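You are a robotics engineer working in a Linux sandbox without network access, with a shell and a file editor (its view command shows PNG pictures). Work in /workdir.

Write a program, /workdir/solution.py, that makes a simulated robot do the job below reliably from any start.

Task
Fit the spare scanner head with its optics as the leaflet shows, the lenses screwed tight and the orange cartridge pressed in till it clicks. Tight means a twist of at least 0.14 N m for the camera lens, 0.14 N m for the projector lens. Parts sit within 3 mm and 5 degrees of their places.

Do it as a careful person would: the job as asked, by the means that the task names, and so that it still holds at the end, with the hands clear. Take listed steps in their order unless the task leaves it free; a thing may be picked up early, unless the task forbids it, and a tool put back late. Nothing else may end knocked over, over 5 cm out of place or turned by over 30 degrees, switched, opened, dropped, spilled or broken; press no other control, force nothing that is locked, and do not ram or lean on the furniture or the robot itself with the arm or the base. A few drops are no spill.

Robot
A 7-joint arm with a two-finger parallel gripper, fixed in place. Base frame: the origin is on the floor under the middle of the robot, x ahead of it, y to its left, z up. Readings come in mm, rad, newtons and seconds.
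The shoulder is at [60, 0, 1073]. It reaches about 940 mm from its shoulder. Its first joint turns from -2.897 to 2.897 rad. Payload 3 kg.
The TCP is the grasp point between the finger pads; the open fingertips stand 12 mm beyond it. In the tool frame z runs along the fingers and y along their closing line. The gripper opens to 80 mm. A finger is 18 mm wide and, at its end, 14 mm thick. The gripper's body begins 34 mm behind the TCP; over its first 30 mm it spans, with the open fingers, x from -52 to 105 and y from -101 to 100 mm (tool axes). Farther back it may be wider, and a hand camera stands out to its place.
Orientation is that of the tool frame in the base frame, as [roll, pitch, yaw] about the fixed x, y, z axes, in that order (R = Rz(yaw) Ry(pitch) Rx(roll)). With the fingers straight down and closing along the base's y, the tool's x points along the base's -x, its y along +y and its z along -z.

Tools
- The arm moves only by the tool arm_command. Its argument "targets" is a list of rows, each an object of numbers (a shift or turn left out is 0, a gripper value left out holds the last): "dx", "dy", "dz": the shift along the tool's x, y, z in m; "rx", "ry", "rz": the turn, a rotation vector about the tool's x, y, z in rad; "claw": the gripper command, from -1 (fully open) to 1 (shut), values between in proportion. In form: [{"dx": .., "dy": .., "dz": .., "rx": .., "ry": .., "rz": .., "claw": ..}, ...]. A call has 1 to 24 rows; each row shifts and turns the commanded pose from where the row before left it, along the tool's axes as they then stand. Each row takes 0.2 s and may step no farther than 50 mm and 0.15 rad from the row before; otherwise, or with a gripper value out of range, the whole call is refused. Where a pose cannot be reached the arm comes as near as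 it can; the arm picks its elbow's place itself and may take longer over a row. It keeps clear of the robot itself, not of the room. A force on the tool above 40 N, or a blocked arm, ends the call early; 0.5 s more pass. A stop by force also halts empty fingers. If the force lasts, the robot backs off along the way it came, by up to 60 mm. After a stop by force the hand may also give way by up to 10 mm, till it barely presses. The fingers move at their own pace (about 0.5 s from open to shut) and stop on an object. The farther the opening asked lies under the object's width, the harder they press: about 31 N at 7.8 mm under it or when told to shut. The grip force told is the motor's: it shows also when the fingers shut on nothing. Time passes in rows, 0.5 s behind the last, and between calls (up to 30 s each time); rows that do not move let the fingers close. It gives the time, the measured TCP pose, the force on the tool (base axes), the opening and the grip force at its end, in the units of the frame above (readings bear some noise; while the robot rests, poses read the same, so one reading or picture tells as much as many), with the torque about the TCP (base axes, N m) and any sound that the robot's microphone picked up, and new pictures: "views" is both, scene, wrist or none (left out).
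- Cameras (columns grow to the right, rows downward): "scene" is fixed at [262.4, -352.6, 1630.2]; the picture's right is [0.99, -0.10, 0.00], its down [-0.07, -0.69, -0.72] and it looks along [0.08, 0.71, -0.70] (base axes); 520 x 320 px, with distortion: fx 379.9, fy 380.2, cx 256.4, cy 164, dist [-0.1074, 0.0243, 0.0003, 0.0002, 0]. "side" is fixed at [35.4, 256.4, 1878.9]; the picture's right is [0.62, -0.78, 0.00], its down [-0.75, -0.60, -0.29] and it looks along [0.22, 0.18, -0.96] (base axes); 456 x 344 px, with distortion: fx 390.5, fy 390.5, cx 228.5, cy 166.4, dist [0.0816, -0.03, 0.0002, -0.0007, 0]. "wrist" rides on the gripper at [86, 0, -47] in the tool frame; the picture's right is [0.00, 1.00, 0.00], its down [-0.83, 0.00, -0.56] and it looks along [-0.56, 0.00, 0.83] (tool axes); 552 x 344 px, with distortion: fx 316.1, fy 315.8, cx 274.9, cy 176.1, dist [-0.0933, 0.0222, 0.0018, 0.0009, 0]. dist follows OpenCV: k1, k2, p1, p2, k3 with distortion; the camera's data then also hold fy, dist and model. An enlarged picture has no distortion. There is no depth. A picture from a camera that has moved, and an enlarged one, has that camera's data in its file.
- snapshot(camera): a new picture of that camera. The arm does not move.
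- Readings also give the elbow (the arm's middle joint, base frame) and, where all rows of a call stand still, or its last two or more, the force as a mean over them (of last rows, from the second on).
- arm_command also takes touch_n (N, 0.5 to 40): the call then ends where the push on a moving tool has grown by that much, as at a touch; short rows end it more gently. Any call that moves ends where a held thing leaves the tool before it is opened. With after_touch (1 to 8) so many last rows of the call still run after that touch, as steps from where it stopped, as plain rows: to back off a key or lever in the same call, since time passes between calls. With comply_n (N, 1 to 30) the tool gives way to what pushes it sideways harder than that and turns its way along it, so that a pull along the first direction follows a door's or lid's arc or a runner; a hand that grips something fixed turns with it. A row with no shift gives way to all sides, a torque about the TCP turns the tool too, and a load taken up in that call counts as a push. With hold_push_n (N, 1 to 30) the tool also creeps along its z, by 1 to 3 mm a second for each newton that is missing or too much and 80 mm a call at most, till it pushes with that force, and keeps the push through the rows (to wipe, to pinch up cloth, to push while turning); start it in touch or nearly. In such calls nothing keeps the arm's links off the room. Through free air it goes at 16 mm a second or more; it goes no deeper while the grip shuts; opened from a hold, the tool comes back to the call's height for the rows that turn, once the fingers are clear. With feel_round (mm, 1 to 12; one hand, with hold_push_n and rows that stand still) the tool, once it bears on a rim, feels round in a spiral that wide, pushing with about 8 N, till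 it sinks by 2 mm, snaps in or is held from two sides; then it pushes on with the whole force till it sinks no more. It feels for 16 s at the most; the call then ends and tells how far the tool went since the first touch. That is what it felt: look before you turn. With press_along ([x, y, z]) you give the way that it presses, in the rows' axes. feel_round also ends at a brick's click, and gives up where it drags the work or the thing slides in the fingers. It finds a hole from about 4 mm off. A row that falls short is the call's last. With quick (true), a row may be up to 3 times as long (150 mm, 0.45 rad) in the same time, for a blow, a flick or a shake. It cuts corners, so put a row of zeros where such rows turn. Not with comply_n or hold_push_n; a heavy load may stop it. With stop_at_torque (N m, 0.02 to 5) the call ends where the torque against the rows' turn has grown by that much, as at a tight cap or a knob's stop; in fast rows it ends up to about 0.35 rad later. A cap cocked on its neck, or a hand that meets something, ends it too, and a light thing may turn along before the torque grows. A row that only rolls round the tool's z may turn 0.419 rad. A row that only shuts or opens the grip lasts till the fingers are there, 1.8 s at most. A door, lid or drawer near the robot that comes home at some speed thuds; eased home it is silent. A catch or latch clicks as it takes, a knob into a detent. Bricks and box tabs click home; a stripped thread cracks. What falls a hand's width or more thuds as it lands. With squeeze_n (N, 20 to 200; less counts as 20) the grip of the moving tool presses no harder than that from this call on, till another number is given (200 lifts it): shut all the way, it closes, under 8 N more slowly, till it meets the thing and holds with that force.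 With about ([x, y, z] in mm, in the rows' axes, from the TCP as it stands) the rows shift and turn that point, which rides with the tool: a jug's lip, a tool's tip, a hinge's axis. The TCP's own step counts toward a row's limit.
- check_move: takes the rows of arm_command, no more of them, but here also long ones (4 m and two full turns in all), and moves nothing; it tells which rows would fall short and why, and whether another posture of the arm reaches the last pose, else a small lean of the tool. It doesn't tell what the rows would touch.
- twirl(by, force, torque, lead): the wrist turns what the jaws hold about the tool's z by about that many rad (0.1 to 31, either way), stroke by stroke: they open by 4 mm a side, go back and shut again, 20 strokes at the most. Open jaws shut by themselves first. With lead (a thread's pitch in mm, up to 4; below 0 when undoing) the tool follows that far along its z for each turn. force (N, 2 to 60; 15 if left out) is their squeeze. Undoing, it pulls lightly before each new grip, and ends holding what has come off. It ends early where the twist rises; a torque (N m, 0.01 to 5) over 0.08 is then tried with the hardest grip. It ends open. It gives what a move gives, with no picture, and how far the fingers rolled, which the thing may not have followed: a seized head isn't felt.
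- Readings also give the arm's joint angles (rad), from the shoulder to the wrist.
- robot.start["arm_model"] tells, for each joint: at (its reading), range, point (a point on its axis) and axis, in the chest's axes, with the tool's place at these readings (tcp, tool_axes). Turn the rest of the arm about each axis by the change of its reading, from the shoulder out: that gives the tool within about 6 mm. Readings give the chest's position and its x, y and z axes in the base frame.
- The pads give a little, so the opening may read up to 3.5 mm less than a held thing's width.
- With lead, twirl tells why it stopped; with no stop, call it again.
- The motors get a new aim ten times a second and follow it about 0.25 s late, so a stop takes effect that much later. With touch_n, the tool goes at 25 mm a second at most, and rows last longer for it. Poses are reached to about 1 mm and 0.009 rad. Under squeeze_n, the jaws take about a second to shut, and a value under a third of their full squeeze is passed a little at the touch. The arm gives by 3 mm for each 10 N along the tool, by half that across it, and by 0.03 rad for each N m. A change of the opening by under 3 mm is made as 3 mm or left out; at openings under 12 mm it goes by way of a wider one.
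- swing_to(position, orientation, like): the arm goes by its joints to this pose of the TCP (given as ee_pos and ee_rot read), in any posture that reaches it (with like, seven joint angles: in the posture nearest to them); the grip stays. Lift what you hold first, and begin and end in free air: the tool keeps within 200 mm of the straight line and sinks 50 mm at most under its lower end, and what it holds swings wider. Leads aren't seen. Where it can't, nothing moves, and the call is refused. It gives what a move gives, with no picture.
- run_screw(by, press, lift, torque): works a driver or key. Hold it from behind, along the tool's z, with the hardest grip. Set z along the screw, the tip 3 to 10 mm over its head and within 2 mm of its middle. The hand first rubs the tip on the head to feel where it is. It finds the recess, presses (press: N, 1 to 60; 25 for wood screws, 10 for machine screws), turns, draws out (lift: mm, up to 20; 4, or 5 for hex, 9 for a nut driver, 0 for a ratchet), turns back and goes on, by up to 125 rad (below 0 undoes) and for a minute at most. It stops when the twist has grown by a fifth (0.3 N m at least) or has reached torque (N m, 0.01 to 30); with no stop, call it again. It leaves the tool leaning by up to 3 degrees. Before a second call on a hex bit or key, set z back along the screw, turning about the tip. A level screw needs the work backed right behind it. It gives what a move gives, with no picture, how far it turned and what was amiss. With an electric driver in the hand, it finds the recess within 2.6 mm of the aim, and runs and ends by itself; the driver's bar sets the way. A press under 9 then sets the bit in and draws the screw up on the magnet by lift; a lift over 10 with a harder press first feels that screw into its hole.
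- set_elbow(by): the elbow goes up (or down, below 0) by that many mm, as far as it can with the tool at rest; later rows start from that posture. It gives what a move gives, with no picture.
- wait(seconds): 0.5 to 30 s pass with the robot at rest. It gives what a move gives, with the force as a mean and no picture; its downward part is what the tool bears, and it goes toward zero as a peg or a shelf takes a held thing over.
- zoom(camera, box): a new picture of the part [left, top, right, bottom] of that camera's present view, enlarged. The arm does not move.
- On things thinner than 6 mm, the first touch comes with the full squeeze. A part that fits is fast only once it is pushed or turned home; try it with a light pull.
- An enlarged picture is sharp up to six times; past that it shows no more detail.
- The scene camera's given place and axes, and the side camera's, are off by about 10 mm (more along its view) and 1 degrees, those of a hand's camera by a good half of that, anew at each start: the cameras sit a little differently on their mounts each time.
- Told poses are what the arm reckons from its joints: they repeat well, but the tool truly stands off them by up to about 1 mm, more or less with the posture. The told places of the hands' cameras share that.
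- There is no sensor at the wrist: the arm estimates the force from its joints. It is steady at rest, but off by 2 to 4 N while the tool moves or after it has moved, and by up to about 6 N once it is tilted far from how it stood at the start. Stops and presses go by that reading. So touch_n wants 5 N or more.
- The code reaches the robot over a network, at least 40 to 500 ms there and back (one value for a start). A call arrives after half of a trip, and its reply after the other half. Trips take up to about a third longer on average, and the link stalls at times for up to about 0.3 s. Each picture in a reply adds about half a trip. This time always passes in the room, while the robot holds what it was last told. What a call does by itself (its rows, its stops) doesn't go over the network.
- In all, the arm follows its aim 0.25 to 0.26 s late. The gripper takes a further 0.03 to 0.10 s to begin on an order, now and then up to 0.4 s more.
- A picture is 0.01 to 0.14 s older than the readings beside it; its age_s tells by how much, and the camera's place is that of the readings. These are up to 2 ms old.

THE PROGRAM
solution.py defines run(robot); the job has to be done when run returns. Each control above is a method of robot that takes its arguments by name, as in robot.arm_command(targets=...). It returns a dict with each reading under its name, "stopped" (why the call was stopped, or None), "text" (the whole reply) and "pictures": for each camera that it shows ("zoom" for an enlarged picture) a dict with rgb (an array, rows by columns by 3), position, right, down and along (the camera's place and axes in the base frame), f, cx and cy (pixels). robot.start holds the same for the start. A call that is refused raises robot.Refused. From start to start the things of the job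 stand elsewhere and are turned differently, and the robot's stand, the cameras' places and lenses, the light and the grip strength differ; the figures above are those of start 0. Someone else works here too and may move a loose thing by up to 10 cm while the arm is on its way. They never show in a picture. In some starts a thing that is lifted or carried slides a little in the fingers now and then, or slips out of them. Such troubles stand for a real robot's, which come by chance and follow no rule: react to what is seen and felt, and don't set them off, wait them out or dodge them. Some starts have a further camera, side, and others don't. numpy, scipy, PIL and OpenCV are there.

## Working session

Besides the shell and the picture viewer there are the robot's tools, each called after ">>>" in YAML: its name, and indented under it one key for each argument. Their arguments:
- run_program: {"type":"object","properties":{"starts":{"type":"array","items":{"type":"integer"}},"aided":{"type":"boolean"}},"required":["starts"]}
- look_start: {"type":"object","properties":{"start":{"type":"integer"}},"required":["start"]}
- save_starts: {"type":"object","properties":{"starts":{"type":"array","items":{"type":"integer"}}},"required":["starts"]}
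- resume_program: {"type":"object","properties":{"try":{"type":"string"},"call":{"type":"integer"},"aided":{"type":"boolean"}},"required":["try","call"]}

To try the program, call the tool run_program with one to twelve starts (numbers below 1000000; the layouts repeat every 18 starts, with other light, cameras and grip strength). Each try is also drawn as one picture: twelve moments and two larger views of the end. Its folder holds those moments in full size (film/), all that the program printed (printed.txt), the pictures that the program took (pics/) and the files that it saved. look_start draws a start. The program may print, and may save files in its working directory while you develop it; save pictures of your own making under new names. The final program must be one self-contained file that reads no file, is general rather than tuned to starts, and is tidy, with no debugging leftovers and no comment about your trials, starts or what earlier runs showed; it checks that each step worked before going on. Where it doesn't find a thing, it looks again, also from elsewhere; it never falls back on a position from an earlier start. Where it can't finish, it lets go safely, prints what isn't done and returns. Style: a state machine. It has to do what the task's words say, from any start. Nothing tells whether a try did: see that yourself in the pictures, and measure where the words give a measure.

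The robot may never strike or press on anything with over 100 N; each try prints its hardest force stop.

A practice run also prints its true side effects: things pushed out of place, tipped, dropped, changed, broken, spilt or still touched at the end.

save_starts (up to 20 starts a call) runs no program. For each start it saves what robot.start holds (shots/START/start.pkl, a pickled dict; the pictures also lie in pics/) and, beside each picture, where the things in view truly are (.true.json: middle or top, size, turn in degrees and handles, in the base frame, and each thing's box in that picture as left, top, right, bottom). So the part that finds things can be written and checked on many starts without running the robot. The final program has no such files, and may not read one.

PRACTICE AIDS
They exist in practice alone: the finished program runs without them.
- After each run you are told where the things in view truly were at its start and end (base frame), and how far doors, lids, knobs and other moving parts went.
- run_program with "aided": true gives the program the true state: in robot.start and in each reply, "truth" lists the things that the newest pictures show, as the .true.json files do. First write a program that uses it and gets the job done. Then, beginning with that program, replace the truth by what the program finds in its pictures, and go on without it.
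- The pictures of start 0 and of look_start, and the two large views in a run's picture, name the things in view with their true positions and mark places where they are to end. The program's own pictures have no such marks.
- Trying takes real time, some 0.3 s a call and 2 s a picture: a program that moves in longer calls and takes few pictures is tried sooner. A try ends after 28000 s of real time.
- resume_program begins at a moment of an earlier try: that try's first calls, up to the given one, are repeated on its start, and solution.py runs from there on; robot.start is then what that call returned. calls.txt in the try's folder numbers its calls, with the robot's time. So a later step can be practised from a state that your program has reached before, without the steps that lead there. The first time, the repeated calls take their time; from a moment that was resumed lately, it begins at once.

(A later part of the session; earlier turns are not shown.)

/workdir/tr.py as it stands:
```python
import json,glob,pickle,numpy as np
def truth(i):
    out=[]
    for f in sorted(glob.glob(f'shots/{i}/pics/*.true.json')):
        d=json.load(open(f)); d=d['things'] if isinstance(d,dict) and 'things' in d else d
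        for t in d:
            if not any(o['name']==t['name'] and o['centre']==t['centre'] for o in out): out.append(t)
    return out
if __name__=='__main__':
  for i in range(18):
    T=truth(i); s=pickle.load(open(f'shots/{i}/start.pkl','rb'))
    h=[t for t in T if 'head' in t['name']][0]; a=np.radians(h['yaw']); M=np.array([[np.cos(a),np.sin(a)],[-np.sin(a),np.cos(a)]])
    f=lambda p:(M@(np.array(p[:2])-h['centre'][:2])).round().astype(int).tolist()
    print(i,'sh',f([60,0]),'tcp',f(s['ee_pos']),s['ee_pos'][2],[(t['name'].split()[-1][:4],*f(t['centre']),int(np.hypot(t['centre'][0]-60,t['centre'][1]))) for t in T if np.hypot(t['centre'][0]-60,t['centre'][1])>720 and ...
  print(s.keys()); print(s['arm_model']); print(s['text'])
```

```bash
cd /workdir && cat src/d_plan.py
```

```text
# ---------------------------------------------------------------- planning

HOVER = 95
LEAN_TO_PICK, TURN_TO_STAND = -0.38, 1.42
HOOD_WALL, HOOD_FLARE = 3.5, 0.125
YAWS = np.arange(-34, 55) * 0.08
HALF_TURNS = np.arange(-2, 3) * np.pi


@dataclass
class Grasp:
    pose: np.ndarray
    width: float
    purpose: str            # "fit" the part, "stand" it up, or only "shift" it to a better place
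    spare: float = 16       # how much wider than the part the fingers come down
    skew: tuple = (0, 0)    # the yaw and roll by which the closing pads turn the part

    @property
    def opening(self):
        return min(self.width + self.spare, FULLY_OPEN)

    @property
    def square(self):
        """The pose that would take the part without turning it."""
        return self.pose - [0, 0, 0, self.skew[0], 0, self.skew[1]]

    def backed(self, distance):
        return np.r_[apply(tool_frame(self.pose), [0, 0, -distance]), self.pose[3:]]

    def hold(self, part, tool):
        """The part in the frame of the tool that has closed on it, midway between the pads."""
        miss = apply(inv(tool), self.pose[:3]) * [1, 0, 1]
        return part.seen_from(frame(miss) @ inv(tool_frame(self.square)))


def grip_at(point, tips, yaw, pitch=0., roll=0., width=0., short=0.):
    """The pose over point with the fingers' lowest corner at the height tips.

    A leaning hand may stay short of the point and hold the part with the ends of its pads.
    """
    drop = 12 * np.cos(pitch) + 9 * abs(np.sin(pitch)) + (width / 2 + 20) * abs(np.sin(roll))
    back = np.sign(pitch) * short * np.array([np.cos(yaw), np.sin(yaw)])
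    return np.array([*(point[:2] + back), tips + drop, yaw, pitch, roll])


def guard_grasps(part):
    tips = part.middle[2] - GUARD.height / 2 + GUARD.tips
    tabs = apply(part.place, [[0, -TAB_OFFSET, 0], [0, TAB_OFFSET, 0]])
    yaws = heading(part.place[:, 0]) + HALF_TURNS
    yield [Grasp(grip_at(tab, tips, yaw + np.pi / 2), GUARD.width, "fit")
           for tab, yaw in product(tabs, yaws)]
    for leans in ((0,), (-0.3, 0.3, 0.6)):
        yield [Grasp(grip_at(tab, tips, yaw, lean), TAB_LENGTH, "shift")
               for tab, yaw, lean in product(tabs, yaws, leans)]
    yield [Grasp(grip_at(tab, tips, yaw + np.pi / 2, lean), GUARD.width, "shift")
           for tab, yaw, lean in product(tabs, yaws, (-0.3, 0, 0.3))]


def upright_grasps(part):
    kind = part.kind
    tips = part.middle[2] - kind.height / 2 + kind.tips

    def around(leans, short=0):
        return [Grasp(grip_at(part.middle, tips - short / 2, yaw, lean, short=short), kind.width,
                      "shift" if lean else "fit", spare)
                for yaw, lean, spare in product(YAWS, leans, (16, 8))]

    yield from map(around, ((0,), (-0.2, 0.2), (-0.38, 0.4), (0.55, 0.7)))
    for roll in (HOOD_FLARE, 0.3, 0.45, 0.53) * (kind is HOOD):
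        yield [Grasp(grip_at(part.middle + side * 25 * np.array([-np.sin(yaw), np.cos(yaw), 0]),
                             tips - 7, yaw, lean, side * roll), HOOD_WALL, "shift",
                     skew=(0, side * (roll - HOOD_FLARE)))
               for yaw, lean, side in product(YAWS, (-0.38, -0.25, -0.12, 0, 0.3), (-1, 1))]
    yield around((0.7, 0.82, 0.92), 8)


def lying_grasps(part):
    kind = part.kind
    yaws, width = heading(-part.axis) + HALF_TURNS, 2 * kind.radius
    tips = max(part.middle[2] - 10, 2.5)
    ends = [part.middle + side * part.axis * (kind.height / 2 - 5) for side in (1, 0, -1)]
    yield [Grasp(grip_at(ends[0], tips, yaw, LEAN_TO_PICK), width, "stand") for yaw in yaws[::2]]
    for leans, skew, roll, short in (((0, -0.3, 0.3), 0, 0.15, 0), ((0, -0.38, 0.4), 0.5, 0.15, 0),
                                     ((-0.4, 0.6, 0.8, 0.92), 0.5, 0.25, 8)):
        turns = list(product(yaws, leans, np.unique(np.linspace(-skew, skew, 5)), (0, -roll, roll)))
        across = [Grasp(grip_at(end, tips, yaw + skew, lean, roll, width), width, "shift",
                        16 + 20 * abs(skew), (skew, roll))
                  for end, (yaw, lean, skew, roll) in product(ends, turns)]
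        yield across + [Grasp(grip_at(part.middle, tips, yaw + (np.pi + skew) / 2, lean, roll,
                                      kind.height, short), kind.height, "shift", 16, (skew / 2, roll))
                        for yaw, lean, skew, roll in turns]


def grasp_choices(part):
    """Groups of grasps of the part, the most useful group first."""
    if part.kind is GUARD:
        return guard_grasps(part)
    return upright_grasps(part) if part.upright else lying_grasps(part)


class Bench:
    """What stands where, and the ways for the hand among these things."""

    def __init__(self, arm):
        self.arm = arm
        self.loose, self.fitted = [], []

    def fixtures(self):
        return [*FURNITURE, *(solid for part in self.fitted for solid in part.solids())]

    def obstacles(self, but=None):
        return self.fixtures() + [solid for part in self.loose if part is not but
                                  for solid in part.solids()]

    def note(self, view, kinds):
        """Bring the loose parts up to date with this view."""
        found = parts_in(view, kinds, self.fixtures())
        for part in self.loose:
            pixels = outline(view, part)[1]
            plain = (view.read(view.free, pixels).all()
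                     and in_sight(view.eye, part.skin()[::9] + [0, 0, 4], self.obstacles(part)).all())
            if not (plain and fitted(view, part, ON_TABLE).support < 0.5):
                found.append(Part(part.kind, part.place, 0.5))
        self.loose = distinct(found)

    def clearance(self, poses, opening, held=None, but=None):
        """The least gap between the hand, with what it holds, and the things around."""
        shape = np.vstack([HAND_BODY, *fingers(opening), *([held.skin()] if held else [])])
        solids, least = self.obstacles(but), np.inf
        for pose in poses:
            points = apply(tool_frame(pose), shape)
            near = [solid for solid in solids if solid.distance(pose[:3]) < 150] + list(FURNITURE[-2:])
            least = min(least, distance_to(near, points).min(), 3 * points[:, 2].min() + 2,
                        distance_to(solids, self.arm.posture(pose)[0]) - 65)
            if least < 0:
                break
        return least

    def room_for(self, grasp, part, ease):
        """The clearance on the way into the grasp; none if the arm lacks that ease there."""
        way = [grasp.pose, grasp.backed(30), grasp.backed(HOVER)]
        if all(self.arm.reaches(pose, ease) for pose in way[::2]):
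            return self.clearance(way, grasp.opening, but=part)
        return 0

    def grasps(self, part):
        """The grasps of the part that are in reach and leave room, the best first."""
        def best(rated, count):
            return [grasp for _, grasp in sorted(rated, key=lambda entry: -entry[0])[:count]]

        doubtful = []
        for group in grasp_choices(part):
            good = []
            for grasp in group:
                room = self.room_for(grasp, part, -0.6)
                handy = np.pi / 2 * (part.kind is GUARD and grasp.purpose == "fit")
                merit = (min(room, 9) + min(grasp.spare, 16) / 3 - abs(grasp.pose[3] - handy)
                         - 6 * norm(grasp.skew))
                if room >= 4 and self.room_for(grasp, part, 0):
                    good.append((merit, grasp))
                elif room > 1:
                    doubtful.append((merit, grasp))
            yield from best(good, 4)
        yield from best(doubtful, 30)

    def blockers(self, part):
        """The loose parts that stand in the way of the best grasps that the part would have alone."""
        alone = Bench(self.arm)
        alone.fitted = self.fitted
        for _, grasp in zip(range(8), alone.grasps(part)):
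            hand = np.vstack([apply(tool_frame(grasp.backed(distance)),
                                    np.vstack([HAND_BODY, *fingers(grasp.opening)]))
                              for distance in (0, 30, HOVER)])
            yield from [other for other in self.loose if other is not part
                        and distance_to(other.solids(), hand).min() < 4]

    def routes(self, goal, opening, held=None):
        """Clear ways from the arm's pose to goal, the lowest and shortest first."""
        start = self.arm.aim
        margin = min(14, self.clearance([start, goal], opening, held) - 1)
        for rise, lane in product((0, 20, 45, 80, 130), (None, -20, -110, -250)):
            level = max(start[2], goal[2]) + rise
            way = [np.r_[pose[:2], level, pose[3:]] for pose in (start, goal)]
            if lane is not None:
                way[1:1] = [np.r_[min(pose[0], lane), pose[1:]] for pose in way]
            way = [pose for before, pose in zip((start, *way), (*way, goal))
                   if np.abs(pose - before).max() > 1e-6]
            poses = [pose for before, after in zip((start, *way), way)
                     for pose in between(before, after, 25, 0.2)]
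            if all(self.arm.reaches(pose, -0.6) for pose in poses[:-1]) and all(
                    self.clearance([pose], opening, held) >= margin for pose in poses):
                yield way

    def way_to(self, goal, opening, held=None, then=()):
        """A clear way to goal that the robot can follow, and on through then; or None."""
        for _, way in zip(range(2), self.routes(np.array(goal, float), opening, held)):
            if self.arm.can_follow([*way, *then]):
                return way
        return None

    def rests(self, held, grasp, shunned):
        """Poses that set the held part on free table, away from the shunned solids and easy to take."""
        here, lean = self.arm.aim, grasp.square[4:] + [TURN_TO_STAND * (grasp.purpose == "stand"), 0]
        spots = product(range(-150, 30, 30), range(-400, 401, 40), YAWS[2::4])
        for x, y, yaw in sorted(spots, key=lambda spot: np.hypot(spot[0] - here[0], spot[1] - here[1])
                                + 50 * abs(spot[2] - here[3])):
            pose = np.array([x, y, 0, yaw, *lean])
            skin = held.seen_from(tool_frame(pose)).skin()
            pose[2] = -skin[:, 2].min()
            if (np.abs(skin[:, :2]).max(0) > np.subtract(TABLE_HALF, 15)).any():
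                continue
            part = held.seen_from(tool_frame(pose))
            if part.upright:
                part = standing(part.kind, *part.middle[:2], yaw=heading(part.place[:, 0]))
            if (self.arm.reaches(pose, 0.2) and distance_to(self.obstacles() + shunned, part.skin()).min() > 20
                    and self.clearance([pose, pose + 50 * UP], grasp.opening) > 7
                    and self.easy_to_take(part)):
                yield pose, part

    def easy_to_take(self, part):
        return any(abs(grasp.pose[3]) < 2 and grasp.spare >= 16 and self.room_for(grasp, part, 0.3) > 7
                   for grasp in next(grasp_choices(part)))
```

```bash
cd /workdir && cat src/e_job.py; cat src/dev.py
```

```text
# ---------------------------------------------------------------- the job

STEPS = (*((FILTER, y) for y in MOUNTS_Y),
         *zip((CAMERA, PROJECTOR, CAMERA), MOUNTS_Y),
         (GUARD, MOUNTS_Y[1]),
         *((HOOD, y) for y in MOUNTS_Y),
         (CARTRIDGE, PORT_Y))
CALIBRATION_POSES = ((-30, 25, 180, 0, 0, 0), (-20, 60, 150, 0.9, 0, 0), (-20, 50, 140, 0, 0, -0.3),
                     (-25, 25, 140, 0, 0.4, 0), (-10, 25, 112, 0, 0, 0), (-50, 25, 150, 0, -0.25, 0),
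                     (-20, 0, 140, 0, 0, 0.3), (-20, -10, 150, -0.9, 0, 0))
SURVEY_POSES = ((-105, -300, 270, 0, 0.15, 0), (-105, 0, 270, 0, 0.15, 0), (-105, 300, 270, 0, 0.15, 0))
SEARCH_POSES = ((-60, 400, 230, 0.3, 0, 0), (-30, 250, 230, -0.5, 0, 0), (-150, 130, 230, 0, 0.2, 0),
                (-150, -130, 230, 0, 0.2, 0), (-30, -250, 230, 0.5, 0, 0), (-60, -400, 230, -0.3, 0, 0))
PARK_POSE = (-110, 0, 260, 0, 0, 0)
STROKE = 2.4
TOUCH = 8
CLOSE = 36
GUARD_LEAN = 0.08
MOST_SETBACKS, MOST_APPROACHES = 5, 14


class Job:
    """The state machine: each state is a method that returns the next state."""

    def __init__(self, robot):
        self.arm = Arm(robot)
        self.bench = Bench(self.arm)
        self.calibrated = False
        self.setbacks = self.approaches = 0
        self.shunned = []       # where nothing is to be set down during this step
        self.goal = None        # the tool pose that seats the held part
        self.target = None      # the loose part that the hand is after
        self.grasp = None
        self.held = None        # the part in the hand, in the tool frame

    def run(self):
        state = self.find_head
        while state:
            try:
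                state = state()
            except (Setback, self.arm.robot.Refused) as setback:
                print(f"{state.__name__}: {setback}")
                self.setbacks += 1
                if state == self.give_up:
                    break
                state = self.recover if self.setbacks <= MOST_SETBACKS else self.give_up
        left = STEPS[len(self.bench.fitted):]
        print("Not done: " + ", ".join(kind.name for kind, _ in left) if left else "The head is fitted.")

    @property
    def kind(self):
        return STEPS[len(self.bench.fitted)][0]

    @property
    def seat(self):
        kind, y = STEPS[len(self.bench.fitted)]
        return standing(kind, 0, y, kind.seat)

    def observe(self):
        view = self.arm.look()
        self.bench.note(view, dict.fromkeys(kind for kind, _ in STEPS[len(self.bench.fitted):]))
        return view

    def follow(self, way, opening=None):
        for pose in way:
            self.arm.move(pose, opening=opening)

    def travel(self, goal):
        """Go to goal by a clear way, if there is one."""
        way = self.bench.way_to(goal, self.arm.width, self.held)
        self.follow(way or [])
        return way is not None

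    # ---- taking stock

    def find_head(self):
        """Find the head from afar, then its mounts from above."""
        arm = self.arm
        pictures = arm.robot.start["pictures"]
        if self.setbacks:
            pictures = {name: arm.robot.snapshot(camera=name)["pictures"][name] for name in pictures}
        blocks = sorted((block for picture in pictures.values()
                         for block in green_blocks(View(picture, camera_frame(picture)))),
                        key=lambda block: block[0])
        if not blocks:
            arm.move(arm.aim + 0.5 * YAW)
            raise Setback("the head is not in sight")
        _, middle, along = blocks[self.setbacks % len(blocks)]
        yaw = heading(middle) + wrap(2 * (along + np.pi / 2 - heading(middle))) / 2
        arm.shift_bench(inv(arm.bench) @ frame((*middle, USUAL_TABLE_HEIGHT), (0, 0, yaw)))
        self.follow([np.r_[-110, arm.aim[1], 260, arm.aim[3:]], (-90, MOUNTS_Y[1], 230, 0, 0, 0)])
        row = row_of_three(candidates(arm.look(), MOUNT, lambda spots: np.abs(spots[:, 0]) < 110,
                                      MOUNT_HEIGHT))
        if not row:
            raise Setback("the mounts are not in sight")
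        arm.shift_bench(frame((*row[0][:2], 0), (0, 0, row[1] % np.pi - np.pi / 2))
                        @ frame((0, -MOUNTS_Y[1], 0)))
        return self.calibrate

    def calibrate(self):
        shots = []
        for pose in CALIBRATION_POSES:
            self.arm.move(pose)
            shots.append((self.arm.look(), self.arm.tool))
        self.arm.calibrate(shots)
        self.arm.move(self.arm.aim + 60 * UP)
        self.calibrated, self.setbacks = True, 0
        return self.survey

    def survey(self):
        """Look over the whole table, and from more places while the next part is missing."""
        for count, pose in enumerate(SURVEY_POSES + SEARCH_POSES):
            if count >= len(SURVEY_POSES) and any(part.kind is self.kind for part in self.bench.loose):
                break
            if self.travel(pose):
                self.observe()
        if not any(part.kind is self.kind for part in self.bench.loose):
            raise Setback(f"no {self.kind.name} is to be seen")
        return self.choose

    # ---- picking up

    def choose(self):
        """Pick the part for the next step, or one that stands in its way, and go over it."""
        if len(self.bench.fitted) == len(STEPS):
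            return self.park
        parts = sorted((part for part in self.bench.loose if part.kind is self.kind),
                       key=lambda part: norm(part.middle - self.arm.shoulder))
        if not parts:
            return self.survey
        self.approaches += 1
        if self.approaches > MOST_APPROACHES:
            raise Setback(f"the {self.kind.name} does not come to hand")
        if any(self.approach(part) for part in parts):
            return self.sight
        self.shunned.append(Solid(frame(parts[0].middle), (160, 100)))
        if any(self.approach(other) for other in dict.fromkeys(self.bench.blockers(parts[0]))):
            return self.sight
        raise Setback(f"the {self.kind.name} cannot be reached")

    def approach(self, part):
        """Go over the part with the fingers open, if there is a way to take it."""
        for grasp in self.bench.grasps(part):
            way = self.bench.way_to(grasp.backed(HOVER), max(grasp.opening, self.arm.width),
                                    then=[grasp.pose])
            if way is not None:
                self.target, self.grasp = part, grasp
                self.follow(way, grasp.opening)
                return True
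        return False

    def track(self, view):
        """Let the grasp follow the target as the view shows it. Tells whether it is still there."""
        part = fitted(view, slid(view, self.target, 8), ON_TABLE)
        self.seen = part
        if part.support < 0.6 or norm(part.middle - self.target.middle) > 8:
            return False
        motion = part.place @ inv(self.target.place)
        if part.upright and part.kind is not GUARD:
            motion = frame(part.middle - self.target.middle)
        self.grasp.pose = tool_pose(motion @ tool_frame(self.grasp.pose), self.grasp.pose[3])
        self.target.place = part.place
        return True

    def sight(self):
        """Measure the part from above and again from close by; if it has moved, plan anew."""
        arm, bench = self.arm, self.bench
        view = self.observe()
        bench.loose = [part for part in bench.loose if part.kind is not self.target.kind
                       or norm(part.middle - self.target.middle) > 8]
        if not self.track(view):
            return self.choose
        if bench.clearance([self.grasp.pose, self.grasp.backed(30)], self.grasp.opening) < 0.5:
            bench.loose.append(self.target)
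            return self.choose
        arm.move(self.grasp.backed(CLOSE))
        if self.track(arm.look()):
            return self.take
        arm.move(self.grasp.backed(HOVER))
        self.observe()
        return self.choose

    def take(self):
        arm, grasp = self.arm, self.grasp
        arm.move(grasp.pose, step=5, touch_n=TOUCH + 2)
        arm.grip(0)
        if not max(grasp.width - 5, 0.8) < arm.width < grasp.width + 2.5 + 30 * norm(grasp.skew):
            raise Setback(f"the fingers did not close on the {self.target.kind.name}")
        self.held = grasp.hold(self.target, arm.tool)
        arm.look()
        arm.move(arm.aim + 40 * UP if grasp.purpose == "fit" else grasp.backed(25) + 20 * UP, step=20)
        return self.bring if grasp.purpose == "fit" and self.held.kind is self.kind else self.set_down

    def set_down(self):
        """Put the held part where, and the way round that, it is easy to take."""
        arm = self.arm
        for _, (pose, part) in zip(range(12), self.bench.rests(self.held, self.grasp, self.shunned)):
            way = self.bench.way_to(pose + 30 * UP, arm.width, self.held, then=[pose])
            if way is not None:
                self.follow(way)
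                arm.look()
                arm.advance(pose - 4 * UP, step=4, touch_n=TOUCH)
                self.let_go(self.grasp.opening, 50)
                self.bench.loose.append(part)
                self.shunned.append(Solid(frame(part.middle), (5, 100)))
                return self.choose
        raise Setback(f"there is no free place for the {self.held.kind.name}")

    def let_go(self, opening, rise):
        self.arm.grip(opening)
        self.held = None
        self.arm.move(self.arm.aim + rise * UP, step=25)

    # ---- fitting

    def seated_pose(self, yaw):
        """The tool pose at which the held part sits upright in its seat."""
        tool = tool_frame([0, 0, 0, yaw, 0, 0])
        tool = frame(turn=np.cross(tool[:3, :3] @ self.held.axis, [0, 0, 1])) @ tool
        tool[:3, 3] = self.seat.middle - tool[:3, :3] @ self.held.middle
        return tool_pose(tool, yaw)

    def bring(self):
        """Carry the part over its seat."""
        yaw = {GUARD: np.copysign(np.pi / 2, self.grasp.pose[3]), CARTRIDGE: 0.8,
               CAMERA: STROKE / 2, PROJECTOR: STROKE / 2}.get(self.kind, 0)
        self.goal = self.seated_pose(yaw)
        if not self.travel(self.goal + (self.kind.entry + 16) * UP):
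            raise Setback(f"there is no way to the seat of the {self.kind.name}")
        self.arm.look()
        self.arm.sounds = ""
        return self.insert

    def insert(self):
        """Lower the part till it bears; where it has caught on a rim, feel for the way in."""
        arm = self.arm
        allowed = 4.5 if self.kind is CARTRIDGE else 2.5
        if self.kind is GUARD and arm.advance(self.goal + 21 * UP, step=4, touch_n=TOUCH):
            return self.lean_in
        for _ in range(3):
            arm.advance(self.goal - 4 * UP, step=4, touch_n=TOUCH)
            if arm.width < self.grasp.width - 6:
                raise Setback(f"the {self.kind.name} slipped out of the fingers")
            if arm.pose[2] - self.goal[2] < allowed:
                return self.screw if self.kind in LENSES else self.release
            arm.command([{}] * 3, arm.aim, hold_push_n=12, feel_round=3)
            self.goal[:2] = arm.pose[:2]
        raise Setback(f"the {self.kind.name} does not go in")

    def lean_in(self):
        """Lower the guard the last bit with the hand leaning away from the leaflet."""
        pivot = frame((0, 0, GUARD.seat + 4))
        leaning = pivot @ frame(turn=(0, -GUARD_LEAN, 0)) @ inv(pivot) @ tool_frame(self.goal)
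        self.goal = tool_pose(leaning, self.goal[3]) + GUARD.radius * GUARD_LEAN * UP
        self.arm.advance(self.goal + 10 * UP, step=4, touch_n=TOUCH)
        self.arm.advance(self.goal - 4 * UP, step=4, touch_n=TOUCH)
        return self.release

    def screw(self):
        """Turn the lens in, stroke by stroke, slowly toward the end, till it is tight."""
        arm, thread, turned = self.arm, THREAD_TURNS * 2 * np.pi, 0.
        while turned < thread + 2 * np.pi:
            start, idle = arm.pose[3], arm.reply["ft_torque"][2]
            if turned < thread - 1:
                free = arm.roll(min(STROKE, thread - 0.6 - turned), 0.4, stop_at_torque=0.45)
            else:
                free = arm.roll(STROKE - 0.1, 0.1, stop_at_torque=0.4)
            turned += start - arm.pose[3]
            if not free and turned > thread - 0.5:
                arm.roll(0.12, 0.02)
                if arm.reply["ft_torque"][2] - idle > 0.3:
                    return self.release
            arm.grip(self.grasp.width + 10)
            arm.roll(arm.aim[3] - STROKE / 2, 0.4)
            sunk = THREAD_DEPTH * min(turned / thread, 1)
            arm.move(grip_at(self.seat.middle, self.kind.seat + self.kind.tips - sunk, STROKE / 2))
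            arm.grip(0)
        raise Setback(f"the {self.kind.name} does not come tight")

    def release(self):
        opening = self.grasp.width + 10
        if self.kind is CARTRIDGE:
            self.let_go(opening, 25)
            return self.press
        self.let_go(opening, HOVER)
        return self.inspect

    def press(self):
        """Push on the cartridge's cap with the shut fingers till it clicks."""
        arm = self.arm
        home = grip_at(self.seat.middle, CARTRIDGE.seat + CARTRIDGE.height, arm.aim[3])
        arm.grip(0)
        arm.move(home + 10 * UP)
        arm.advance(home - 2 * UP, step=3, touch_n=TOUCH)
        for force in (24, 30):
            arm.command([{}] * 10, arm.aim, hold_push_n=force)
            if "snap" in arm.sounds or "click" in arm.sounds:
                arm.move(home + HOVER * UP, step=25)
                return self.inspect
        raise Setback("the cartridge did not click")

    def inspect(self):
        """See that the part sits in its place."""
        self.arm.look()
        seat = self.seat
        if self.kind in LENSES:
            seat.middle[2] -= THREAD_DEPTH
        self.bench.fitted.append(seat)
        self.setbacks, self.approaches, self.shunned = 0, 0, []
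        return self.choose

    # ---- ending, and getting over a setback

    def recover(self):
        if not self.calibrated:
            return self.find_head
        if self.held and self.arm.width > self.grasp.width - 6:
            self.arm.move(self.arm.aim + 60 * UP, step=20)
            return self.set_down
        self.let_go(self.grasp.opening if self.grasp else FULLY_OPEN, 60 * (self.arm.aim[2] < 200))
        return self.survey

    def give_up(self):
        self.travel(PARK_POSE)

    def park(self):
        self.travel(PARK_POSE)
        self.arm.look()


def run(robot):
    Job(robot).run()


# ================================================================ development harness
import pickle, time, traceback
np.set_printoptions(precision=2, suppress=True, linewidth=200)
LOG = []
TRACE = open('trace.txt', 'w', buffering=1)
def trace(*a): print(*a, file=TRACE)
class Proxy:
    def __init__(s, robot):
        s.robot = robot; s.start = robot.start; s.Refused = robot.Refused; s.n = 0; s.job = None
    def __getattr__(s, name):
        def call(**kw):
            s.n += 1
            r = getattr(s.robot, name)(**kw)
            j = s.job
            if name == 'check_move':
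                trace(f'  #{s.n} check', r['text'][:260].replace('\n', ' | ')); return r
            if 'ee_pos' in r:
                T = inv(j.arm.bench) @ frame(r['ee_pos'], Rotation.from_euler('xyz', r['ee_rot']).as_rotvec())
                p = tool_pose(T, j.arm.aim[3])
                extra = [l for l in r['text'].split('\n') if l.startswith(('heard', 'the tool went'))]
                opts = {k: v for k, v in kw.items() if k != 'targets'}
                trace(f"  #{s.n} t{r['t']:.0f} n{len(kw.get('targets', []))} [{p[0]:.1f} {p[1]:.1f} {p[2]:.1f} | {p[3]:.3f} {p[4]:.3f} {p[5]:.3f}] F{r['ft_force']} Tz{r['ft_torque'][2]} w{r['width']} q7 {r['joint angles'][6]:.2f}", opts or '', (r['stopped'] or '')[11:75], extra or '')
            if r.get('pictures'):
                tr = [(t['name'], apply(inv(j.arm.bench), t['centre']).round(1), t['tilt'] if 'tilt' in t else None) for t in r.get('truth', [])]
                LOG.append(dict(n=s.n, state=getattr(j, 'state_name', ''), reply={k: v for k, v in r.items()}, bench=j.arm.bench.copy(), mount=j.arm.mount.copy(), yaw=j.arm.aim[3], held=j.held and (j.held.kind.name, j.held.place.copy()), step=len(j.bench.fitted), target=j.target and (j.target.kind.name, j.target.place.copy()), loose=[(q.kind.name, q.place.copy()) for q in j.bench.loose]))
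                if getattr(j, 'target', None) is not None and tr:
                    near = min(tr, key=lambda t: norm(t[1] - (j.target.middle if not j.held else apply(T, j.held.middle))))
                    trace('      truth', *near, '' if not j.held else f'in tool {apply(inv(T), near[1])}')
            return r
        return call
def dev_run(robot, main):
    t0 = time.time(); c0 = time.process_time()
    proxy = Proxy(robot)
    try:
        main(proxy)
    except Exception:
        traceback.print_exc()
    finally:
        pickle.dump(LOG, open('log.pkl', 'wb'))
        print('real', round(time.time() - t0), 'cpu', round(time.process_time() - c0), time.strftime('%H:%M:%S', time.gmtime(t0)))

def wrap_state(name):
    f = getattr(Job, name)
    def g(self):
        self.state_name = name
        trace(f'== {name} step {len(self.bench.fitted)} cpu {time.process_time():.0f}')
        try:
            r = f(self)
        except Exception as e:
            trace('   !!', repr(e)); raise
        if name == 'survey': trace('   loose', [(q.kind.name[:4], *q.middle[:2].round().astype(int).tolist()) for q in self.bench.loose])
        if name == 'sight' and self.target: trace('   target', self.target.kind.name, self.target.middle, self.target.axis, self.grasp.purpose, self.grasp.pose, self.grasp.width, self.grasp.spare)
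        if name == 'take': trace('   held', self.held.middle, self.held.axis)
        if name == 'bring': trace('   goal', self.goal)
        return r
    g.__name__ = name
    setattr(Job, name, g)
for _n in [k for k, f in vars(Job).items() if callable(f) and f.__code__.co_argcount == 1 and k not in ('run', 'observe')]: wrap_state(_n)
_track = Job.track
def track(self, view):
    old = self.target.middle.copy(); r = _track(self, view); trace('   track', r, round(float(self.seen.support), 2), self.seen.middle - old); return r
Job.track = track
def run(robot):
    def main(proxy):
        proxy.job = Job(proxy); proxy.job.run()
    dev_run(robot, main)
```

```bash
cd /workdir && ls runs/ runs/015* | head -60; cat off.py; cat t9.py; cat t6.py; cat plan_test.py
```

```text
runs/:
001_start0
003_start1
004_start1
005_start1
006_start1
007_start1
008_start1
009_start1
010_start1
011_start1
012_start1
013_start14
013_start16
013_start3
013_start6
014_start0
014_start3
014_start4
014_start7
015_start1
015_start10
015_start11
015_start14
015_start15
015_start16
015_start17
015_start2
015_start5
015_start6

runs/015_start1:
calls.txt
film
film.png
log.pkl
pics
printed.txt
solution.py
trace.txt

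runs/015_start10:
calls.txt
film
film.png
log.pkl
pics
printed.txt
solution.py
trace.txt

runs/015_start11:
calls.txt
film
film.png
log.pkl
pics
printed.txt
solution.py
trace.txt
import sys,pickle,time,glob
for f in ('a_base','b_vision','c_arm','d_plan','e_job'): exec(open(f'/workdir/src/{f}.py').read())
np.set_printoptions(precision=2,suppress=True,linewidth=200)
def load(run): return pickle.load(open(glob.glob(f'/workdir/runs/{run}*/log.pkl')[0] if not run[-1].isdigit() or '_' not in run else f'/workdir/runs/{run}/log.pkl','rb'))
def tool_of(e):
    r=e['reply']; return inv(e['bench'])@frame(r['ee_pos'],Rotation.from_euler('xyz',r['ee_rot']).as_rotvec())
def view_of(e):
    r=e['reply']; T=tool_of(e)
    cover=[apply(T,f*[1.15,1,1.1]) for f in fingers(r['width']-2)]
    return View(r['pictures']['wrist'],T@e['mount'],cover)
def draw(e,parts=(),s=2,free=False,label=True):
    view=view_of(e); rgb=e['reply']['pictures']['wrist']['rgb'].copy()
    if free: rgb[(view.free==0)&(cv2.dilate(view.free,np.ones((3,3)))>0)]=(0,255,255)
    im=cv2.resize(rgb,None,fx=s,fy=s,interpolation=cv2.INTER_CUBIC)
    for p in parts:
        for q in outline(view,p)[1]: cv2.circle(im,tuple(((q+.5)*s-.5).round().astype(int).tolist()),1,(255,0,0),-1)
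        if label: cv2.putText(im,f'{p.kind.name[:4]} {p.support:.2f}',tuple((view.project(p.middle)*s+[10,-20]).astype(int).tolist()),0,.5,(0,255,0),1)
    cv2.putText(im,f"{e['n']} {e['state']}",(4,14),0,.5,(255,255,0),1)
    return im
def sheet(ims,cols=2,scale=1,out='v/a.png'):
    ims=list(ims)
    while len(ims)%cols: ims.append(ims[0]*0)
    im=np.vstack([np.hstack(ims[k:k+cols]) for k in range(0,len(ims),cols)]); cv2.imwrite('/workdir/'+out,cv2.resize(im,None,fx=scale,fy=scale,interpolation=cv2.INTER_AREA)[...,::-1])
KINDS={k.name:k for k in (FILTER,CAMERA,PROJECTOR,GUARD,HOOD,CARTRIDGE)}
from off import *
import collections
SEATED=(0.6,0.6,3,0.04,0.04,0.005)
def seats():
    out=[standing(k,0,y,k.seat-3*(k in LENSES)) for k,y in STEPS]; return out
R=collections.defaultdict(list); ims=[]
for run in sorted(glob.glob('runs/01[45]*')):
    L=pickle.load(open(run+'/log.pkl','rb')); S=seats()
    for e in L:
        if e['state']=='inspect':
            v=view_of(e); k=e['step']; p=S[k]; v.screens=[*FURNITURE[:5],*(s for q in S[:k] for s in q.solids())]
            row=[]
            for ch in (np.zeros(6),np.array([0,0,-5,0,0,0]),np.array([0,0,-2,0.12,0,0])):
                p2=Part(p.kind,nudged(p.place,ch)); q=fitted(v,p2,SEATED); row+=[q.support,q.middle[2]-p2.middle[2],np.arccos(min(1,q.axis@p2.axis))]
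            R[p.kind.name].append(row)
            if run.endswith('start5') and k in (1,3,4,6,8) or run.endswith('start1') and k==10: ims.append(draw(e,[fitted(v,p,SEATED)],s=1))
for k,r in R.items(): print(k,len(r)); print(np.percentile(r,[0,10,50,100],axis=0))
sheet(ims,3,0.9)
src=open('/workdir/plan_test.py').read()
exec(src[:src.index('for i in map')])
def setup(i):
    st=pickle.load(open(f'shots/{i}/start.pkl','rb')); T=truth(i); h=[t for t in T if 'head' in t['name']]
    m,a=(h[0]['centre'][:2],np.radians(h[0]['yaw']+90)) if h else (HEAD[i],np.pi/4)
    arm=Arm(FakeRobot(st)); arm.shift_bench(frame((*m,740),(0,0,a))); b=Bench(arm); parts=[]
    for t in T:
        if t['name'] in NAME:
            k=NAME[t['name']]; c=apply(inv(arm.bench),t['centre']); y=np.radians(t['yaw'])-a
            parts.append(lying(k,c[0],c[1],y+np.pi) if k is CARTRIDGE else standing(k,c[0],c[1],yaw=y-np.pi/2))
    return arm,b,parts
if __name__=='__main__':
  rng=np.random.default_rng(0)
  for i,xy in [((16,(103,-245)),(11,(134,262))),((17,(154,297)),(6,(124,-264)))][int(sys.argv[1])]:
    arm,b,parts=setup(i); part=min(parts,key=lambda p:norm(p.middle[:2]-xy)); k=part.kind; res=[]
    print(i,k.name,part.middle,part.axis,'shoulder',arm.shoulder)
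    for _ in range(25000):
        yaw=rng.uniform(-2.9,4); p=rng.uniform(-.45,1.05); r=rng.choice([0,rng.uniform(-.3,.3)]); short=rng.choice([0,4,8]); sp=rng.choice([8,16]); info=''
        back=np.array([np.cos(yaw),np.sin(yaw),0])*np.sign(p)*short
        if k is CARTRIDGE:
            sk=wrap(2*(yaw-heading(part.axis)))/2; 
            if abs(sk)<.55: w=24; e=rng.choice([-14,0,14]); pt=part.middle+part.axis*e; sp+=20*abs(sk); info=f'sk{sk:.2f} e{e}'
            elif abs(sk)>1.25: w=38; pt=part.middle; info=f'len {sk:.2f}'; sp+=20*(1.57-abs(sk))
            else: continue
            pose=grip_at(pt+back,3,yaw,p,r,w)
        elif k is HOOD:
            side=rng.choice([-1,1]); r=side*rng.uniform(0,.6); w=3.5; pose=grip_at(part.middle+side*25*np.array([-np.sin(yaw),np.cos(yaw),0]),8,yaw,p,r)
        else:
            w=k.width; tips=k.tips if not r else k.tips-6; pose=grip_at(part.middle+back,tips,yaw,p,r,w); 
        g=Grasp(pose,w,'shift',sp); way=[g.pose,g.backed(30),g.backed(95)]
        c=b.clearance(way,g.opening)
        if c>0 and arm.reaches(way[0],-.6) and arm.reaches(way[2],-.6): res.append((c,f'room {c:.1f} {pose[3:]} short {short} spare {sp:.0f} {info} easy {arm.reaches(way[0])}'))
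    res.sort(reverse=True); print(len(res),*[r[1] for r in res[:7]],sep='\n  ')
from off import *
from tr import truth
HEAD={0:(378,400),2:(520,470),6:(590,470),8:(520,470),9:(484,470),10:(555,435)}
class FakeRobot:
    Refused=KeyError
    def __init__(s,st): s.start=st
    def check_move(s,targets): return {'text':'ok'}
NAME={'blue filter':FILTER,'lens hood':HOOD,'yellow lens guard':GUARD,'camera lens':CAMERA,'projector lens':PROJECTOR,'drying cartridge':CARTRIDGE}
for i in map(int,sys.argv[1:]):
    st=pickle.load(open(f'shots/{i}/start.pkl','rb')); T=truth(i); h=[t for t in T if 'head' in t['name']]
    m,a=(h[0]['centre'][:2],np.radians(h[0]['yaw']+90)) if h else (HEAD[i],np.pi/4)
    arm=Arm(FakeRobot(st)); arm.shift_bench(frame((*m,740),(0,0,a))); b=Bench(arm)
    for t in T:
        if t['name'] in NAME:
            k=NAME[t['name']]; c=apply(inv(arm.bench),t['centre']); y=np.radians(t['yaw'])-a
            b.loose.append(lying(k,c[0],c[1],y+np.pi) if k is CARTRIDGE else standing(k,c[0],c[1],yaw=y-np.pi/2))
    out=[]; t0=time.time(); arm.aim=np.array(PARK_POSE,float)
    for kind,y in STEPS:
        part=sorted([p for p in b.loose if p.kind is kind],key=lambda p:norm(p.middle-arm.shoulder))[0]
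        for _ in range(3):
            g=None
            for g in b.grasps(part):
                w=b.way_to(g.backed(HOVER),g.opening)
                if w is not None: break
            if g is None or w is None: out.append(f'{kind.name[:4]}{part.middle[:2].round()} NONE'); break
            room=b.clearance([g.pose],g.opening,but=part)
            if g.purpose!='fit' or room<6 or abs(g.pose[3])>1.8: out.append(f'{kind.name[:4]}{part.middle[:2].round()} {g.purpose} {g.pose[3:]} w{g.width:.0f}+{g.spare:.0f} room {room:.0f} {"" if arm.reaches(g.pose) else "HARD"}')
            b.loose.remove(part); arm.aim=g.pose+40*UP
            if g.purpose=='fit': break
            held=part.seen_from(inv(tool_frame(g.square)))
            for pose,part in b.rests(held,g,[]):
                if b.way_to(pose+30*UP,g.width,held) is not None: break
            else: out.append('NO REST'); break
            out[-1]+=f' -> {pose[:2]} {pose[3]:.1f}'; b.loose.append(part); arm.aim=pose+50*UP
        b.fitted.append(standing(kind,0,y,kind.seat)); arm.aim=np.array([0,y,200,0,0,0.])
    print(i,round(time.time()-t0),'s',*[o for o in out if 'stand' not in o and ('guar' not in o or 'shift' not in o) or 'HARD' in o],sep='\n   ' )
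```

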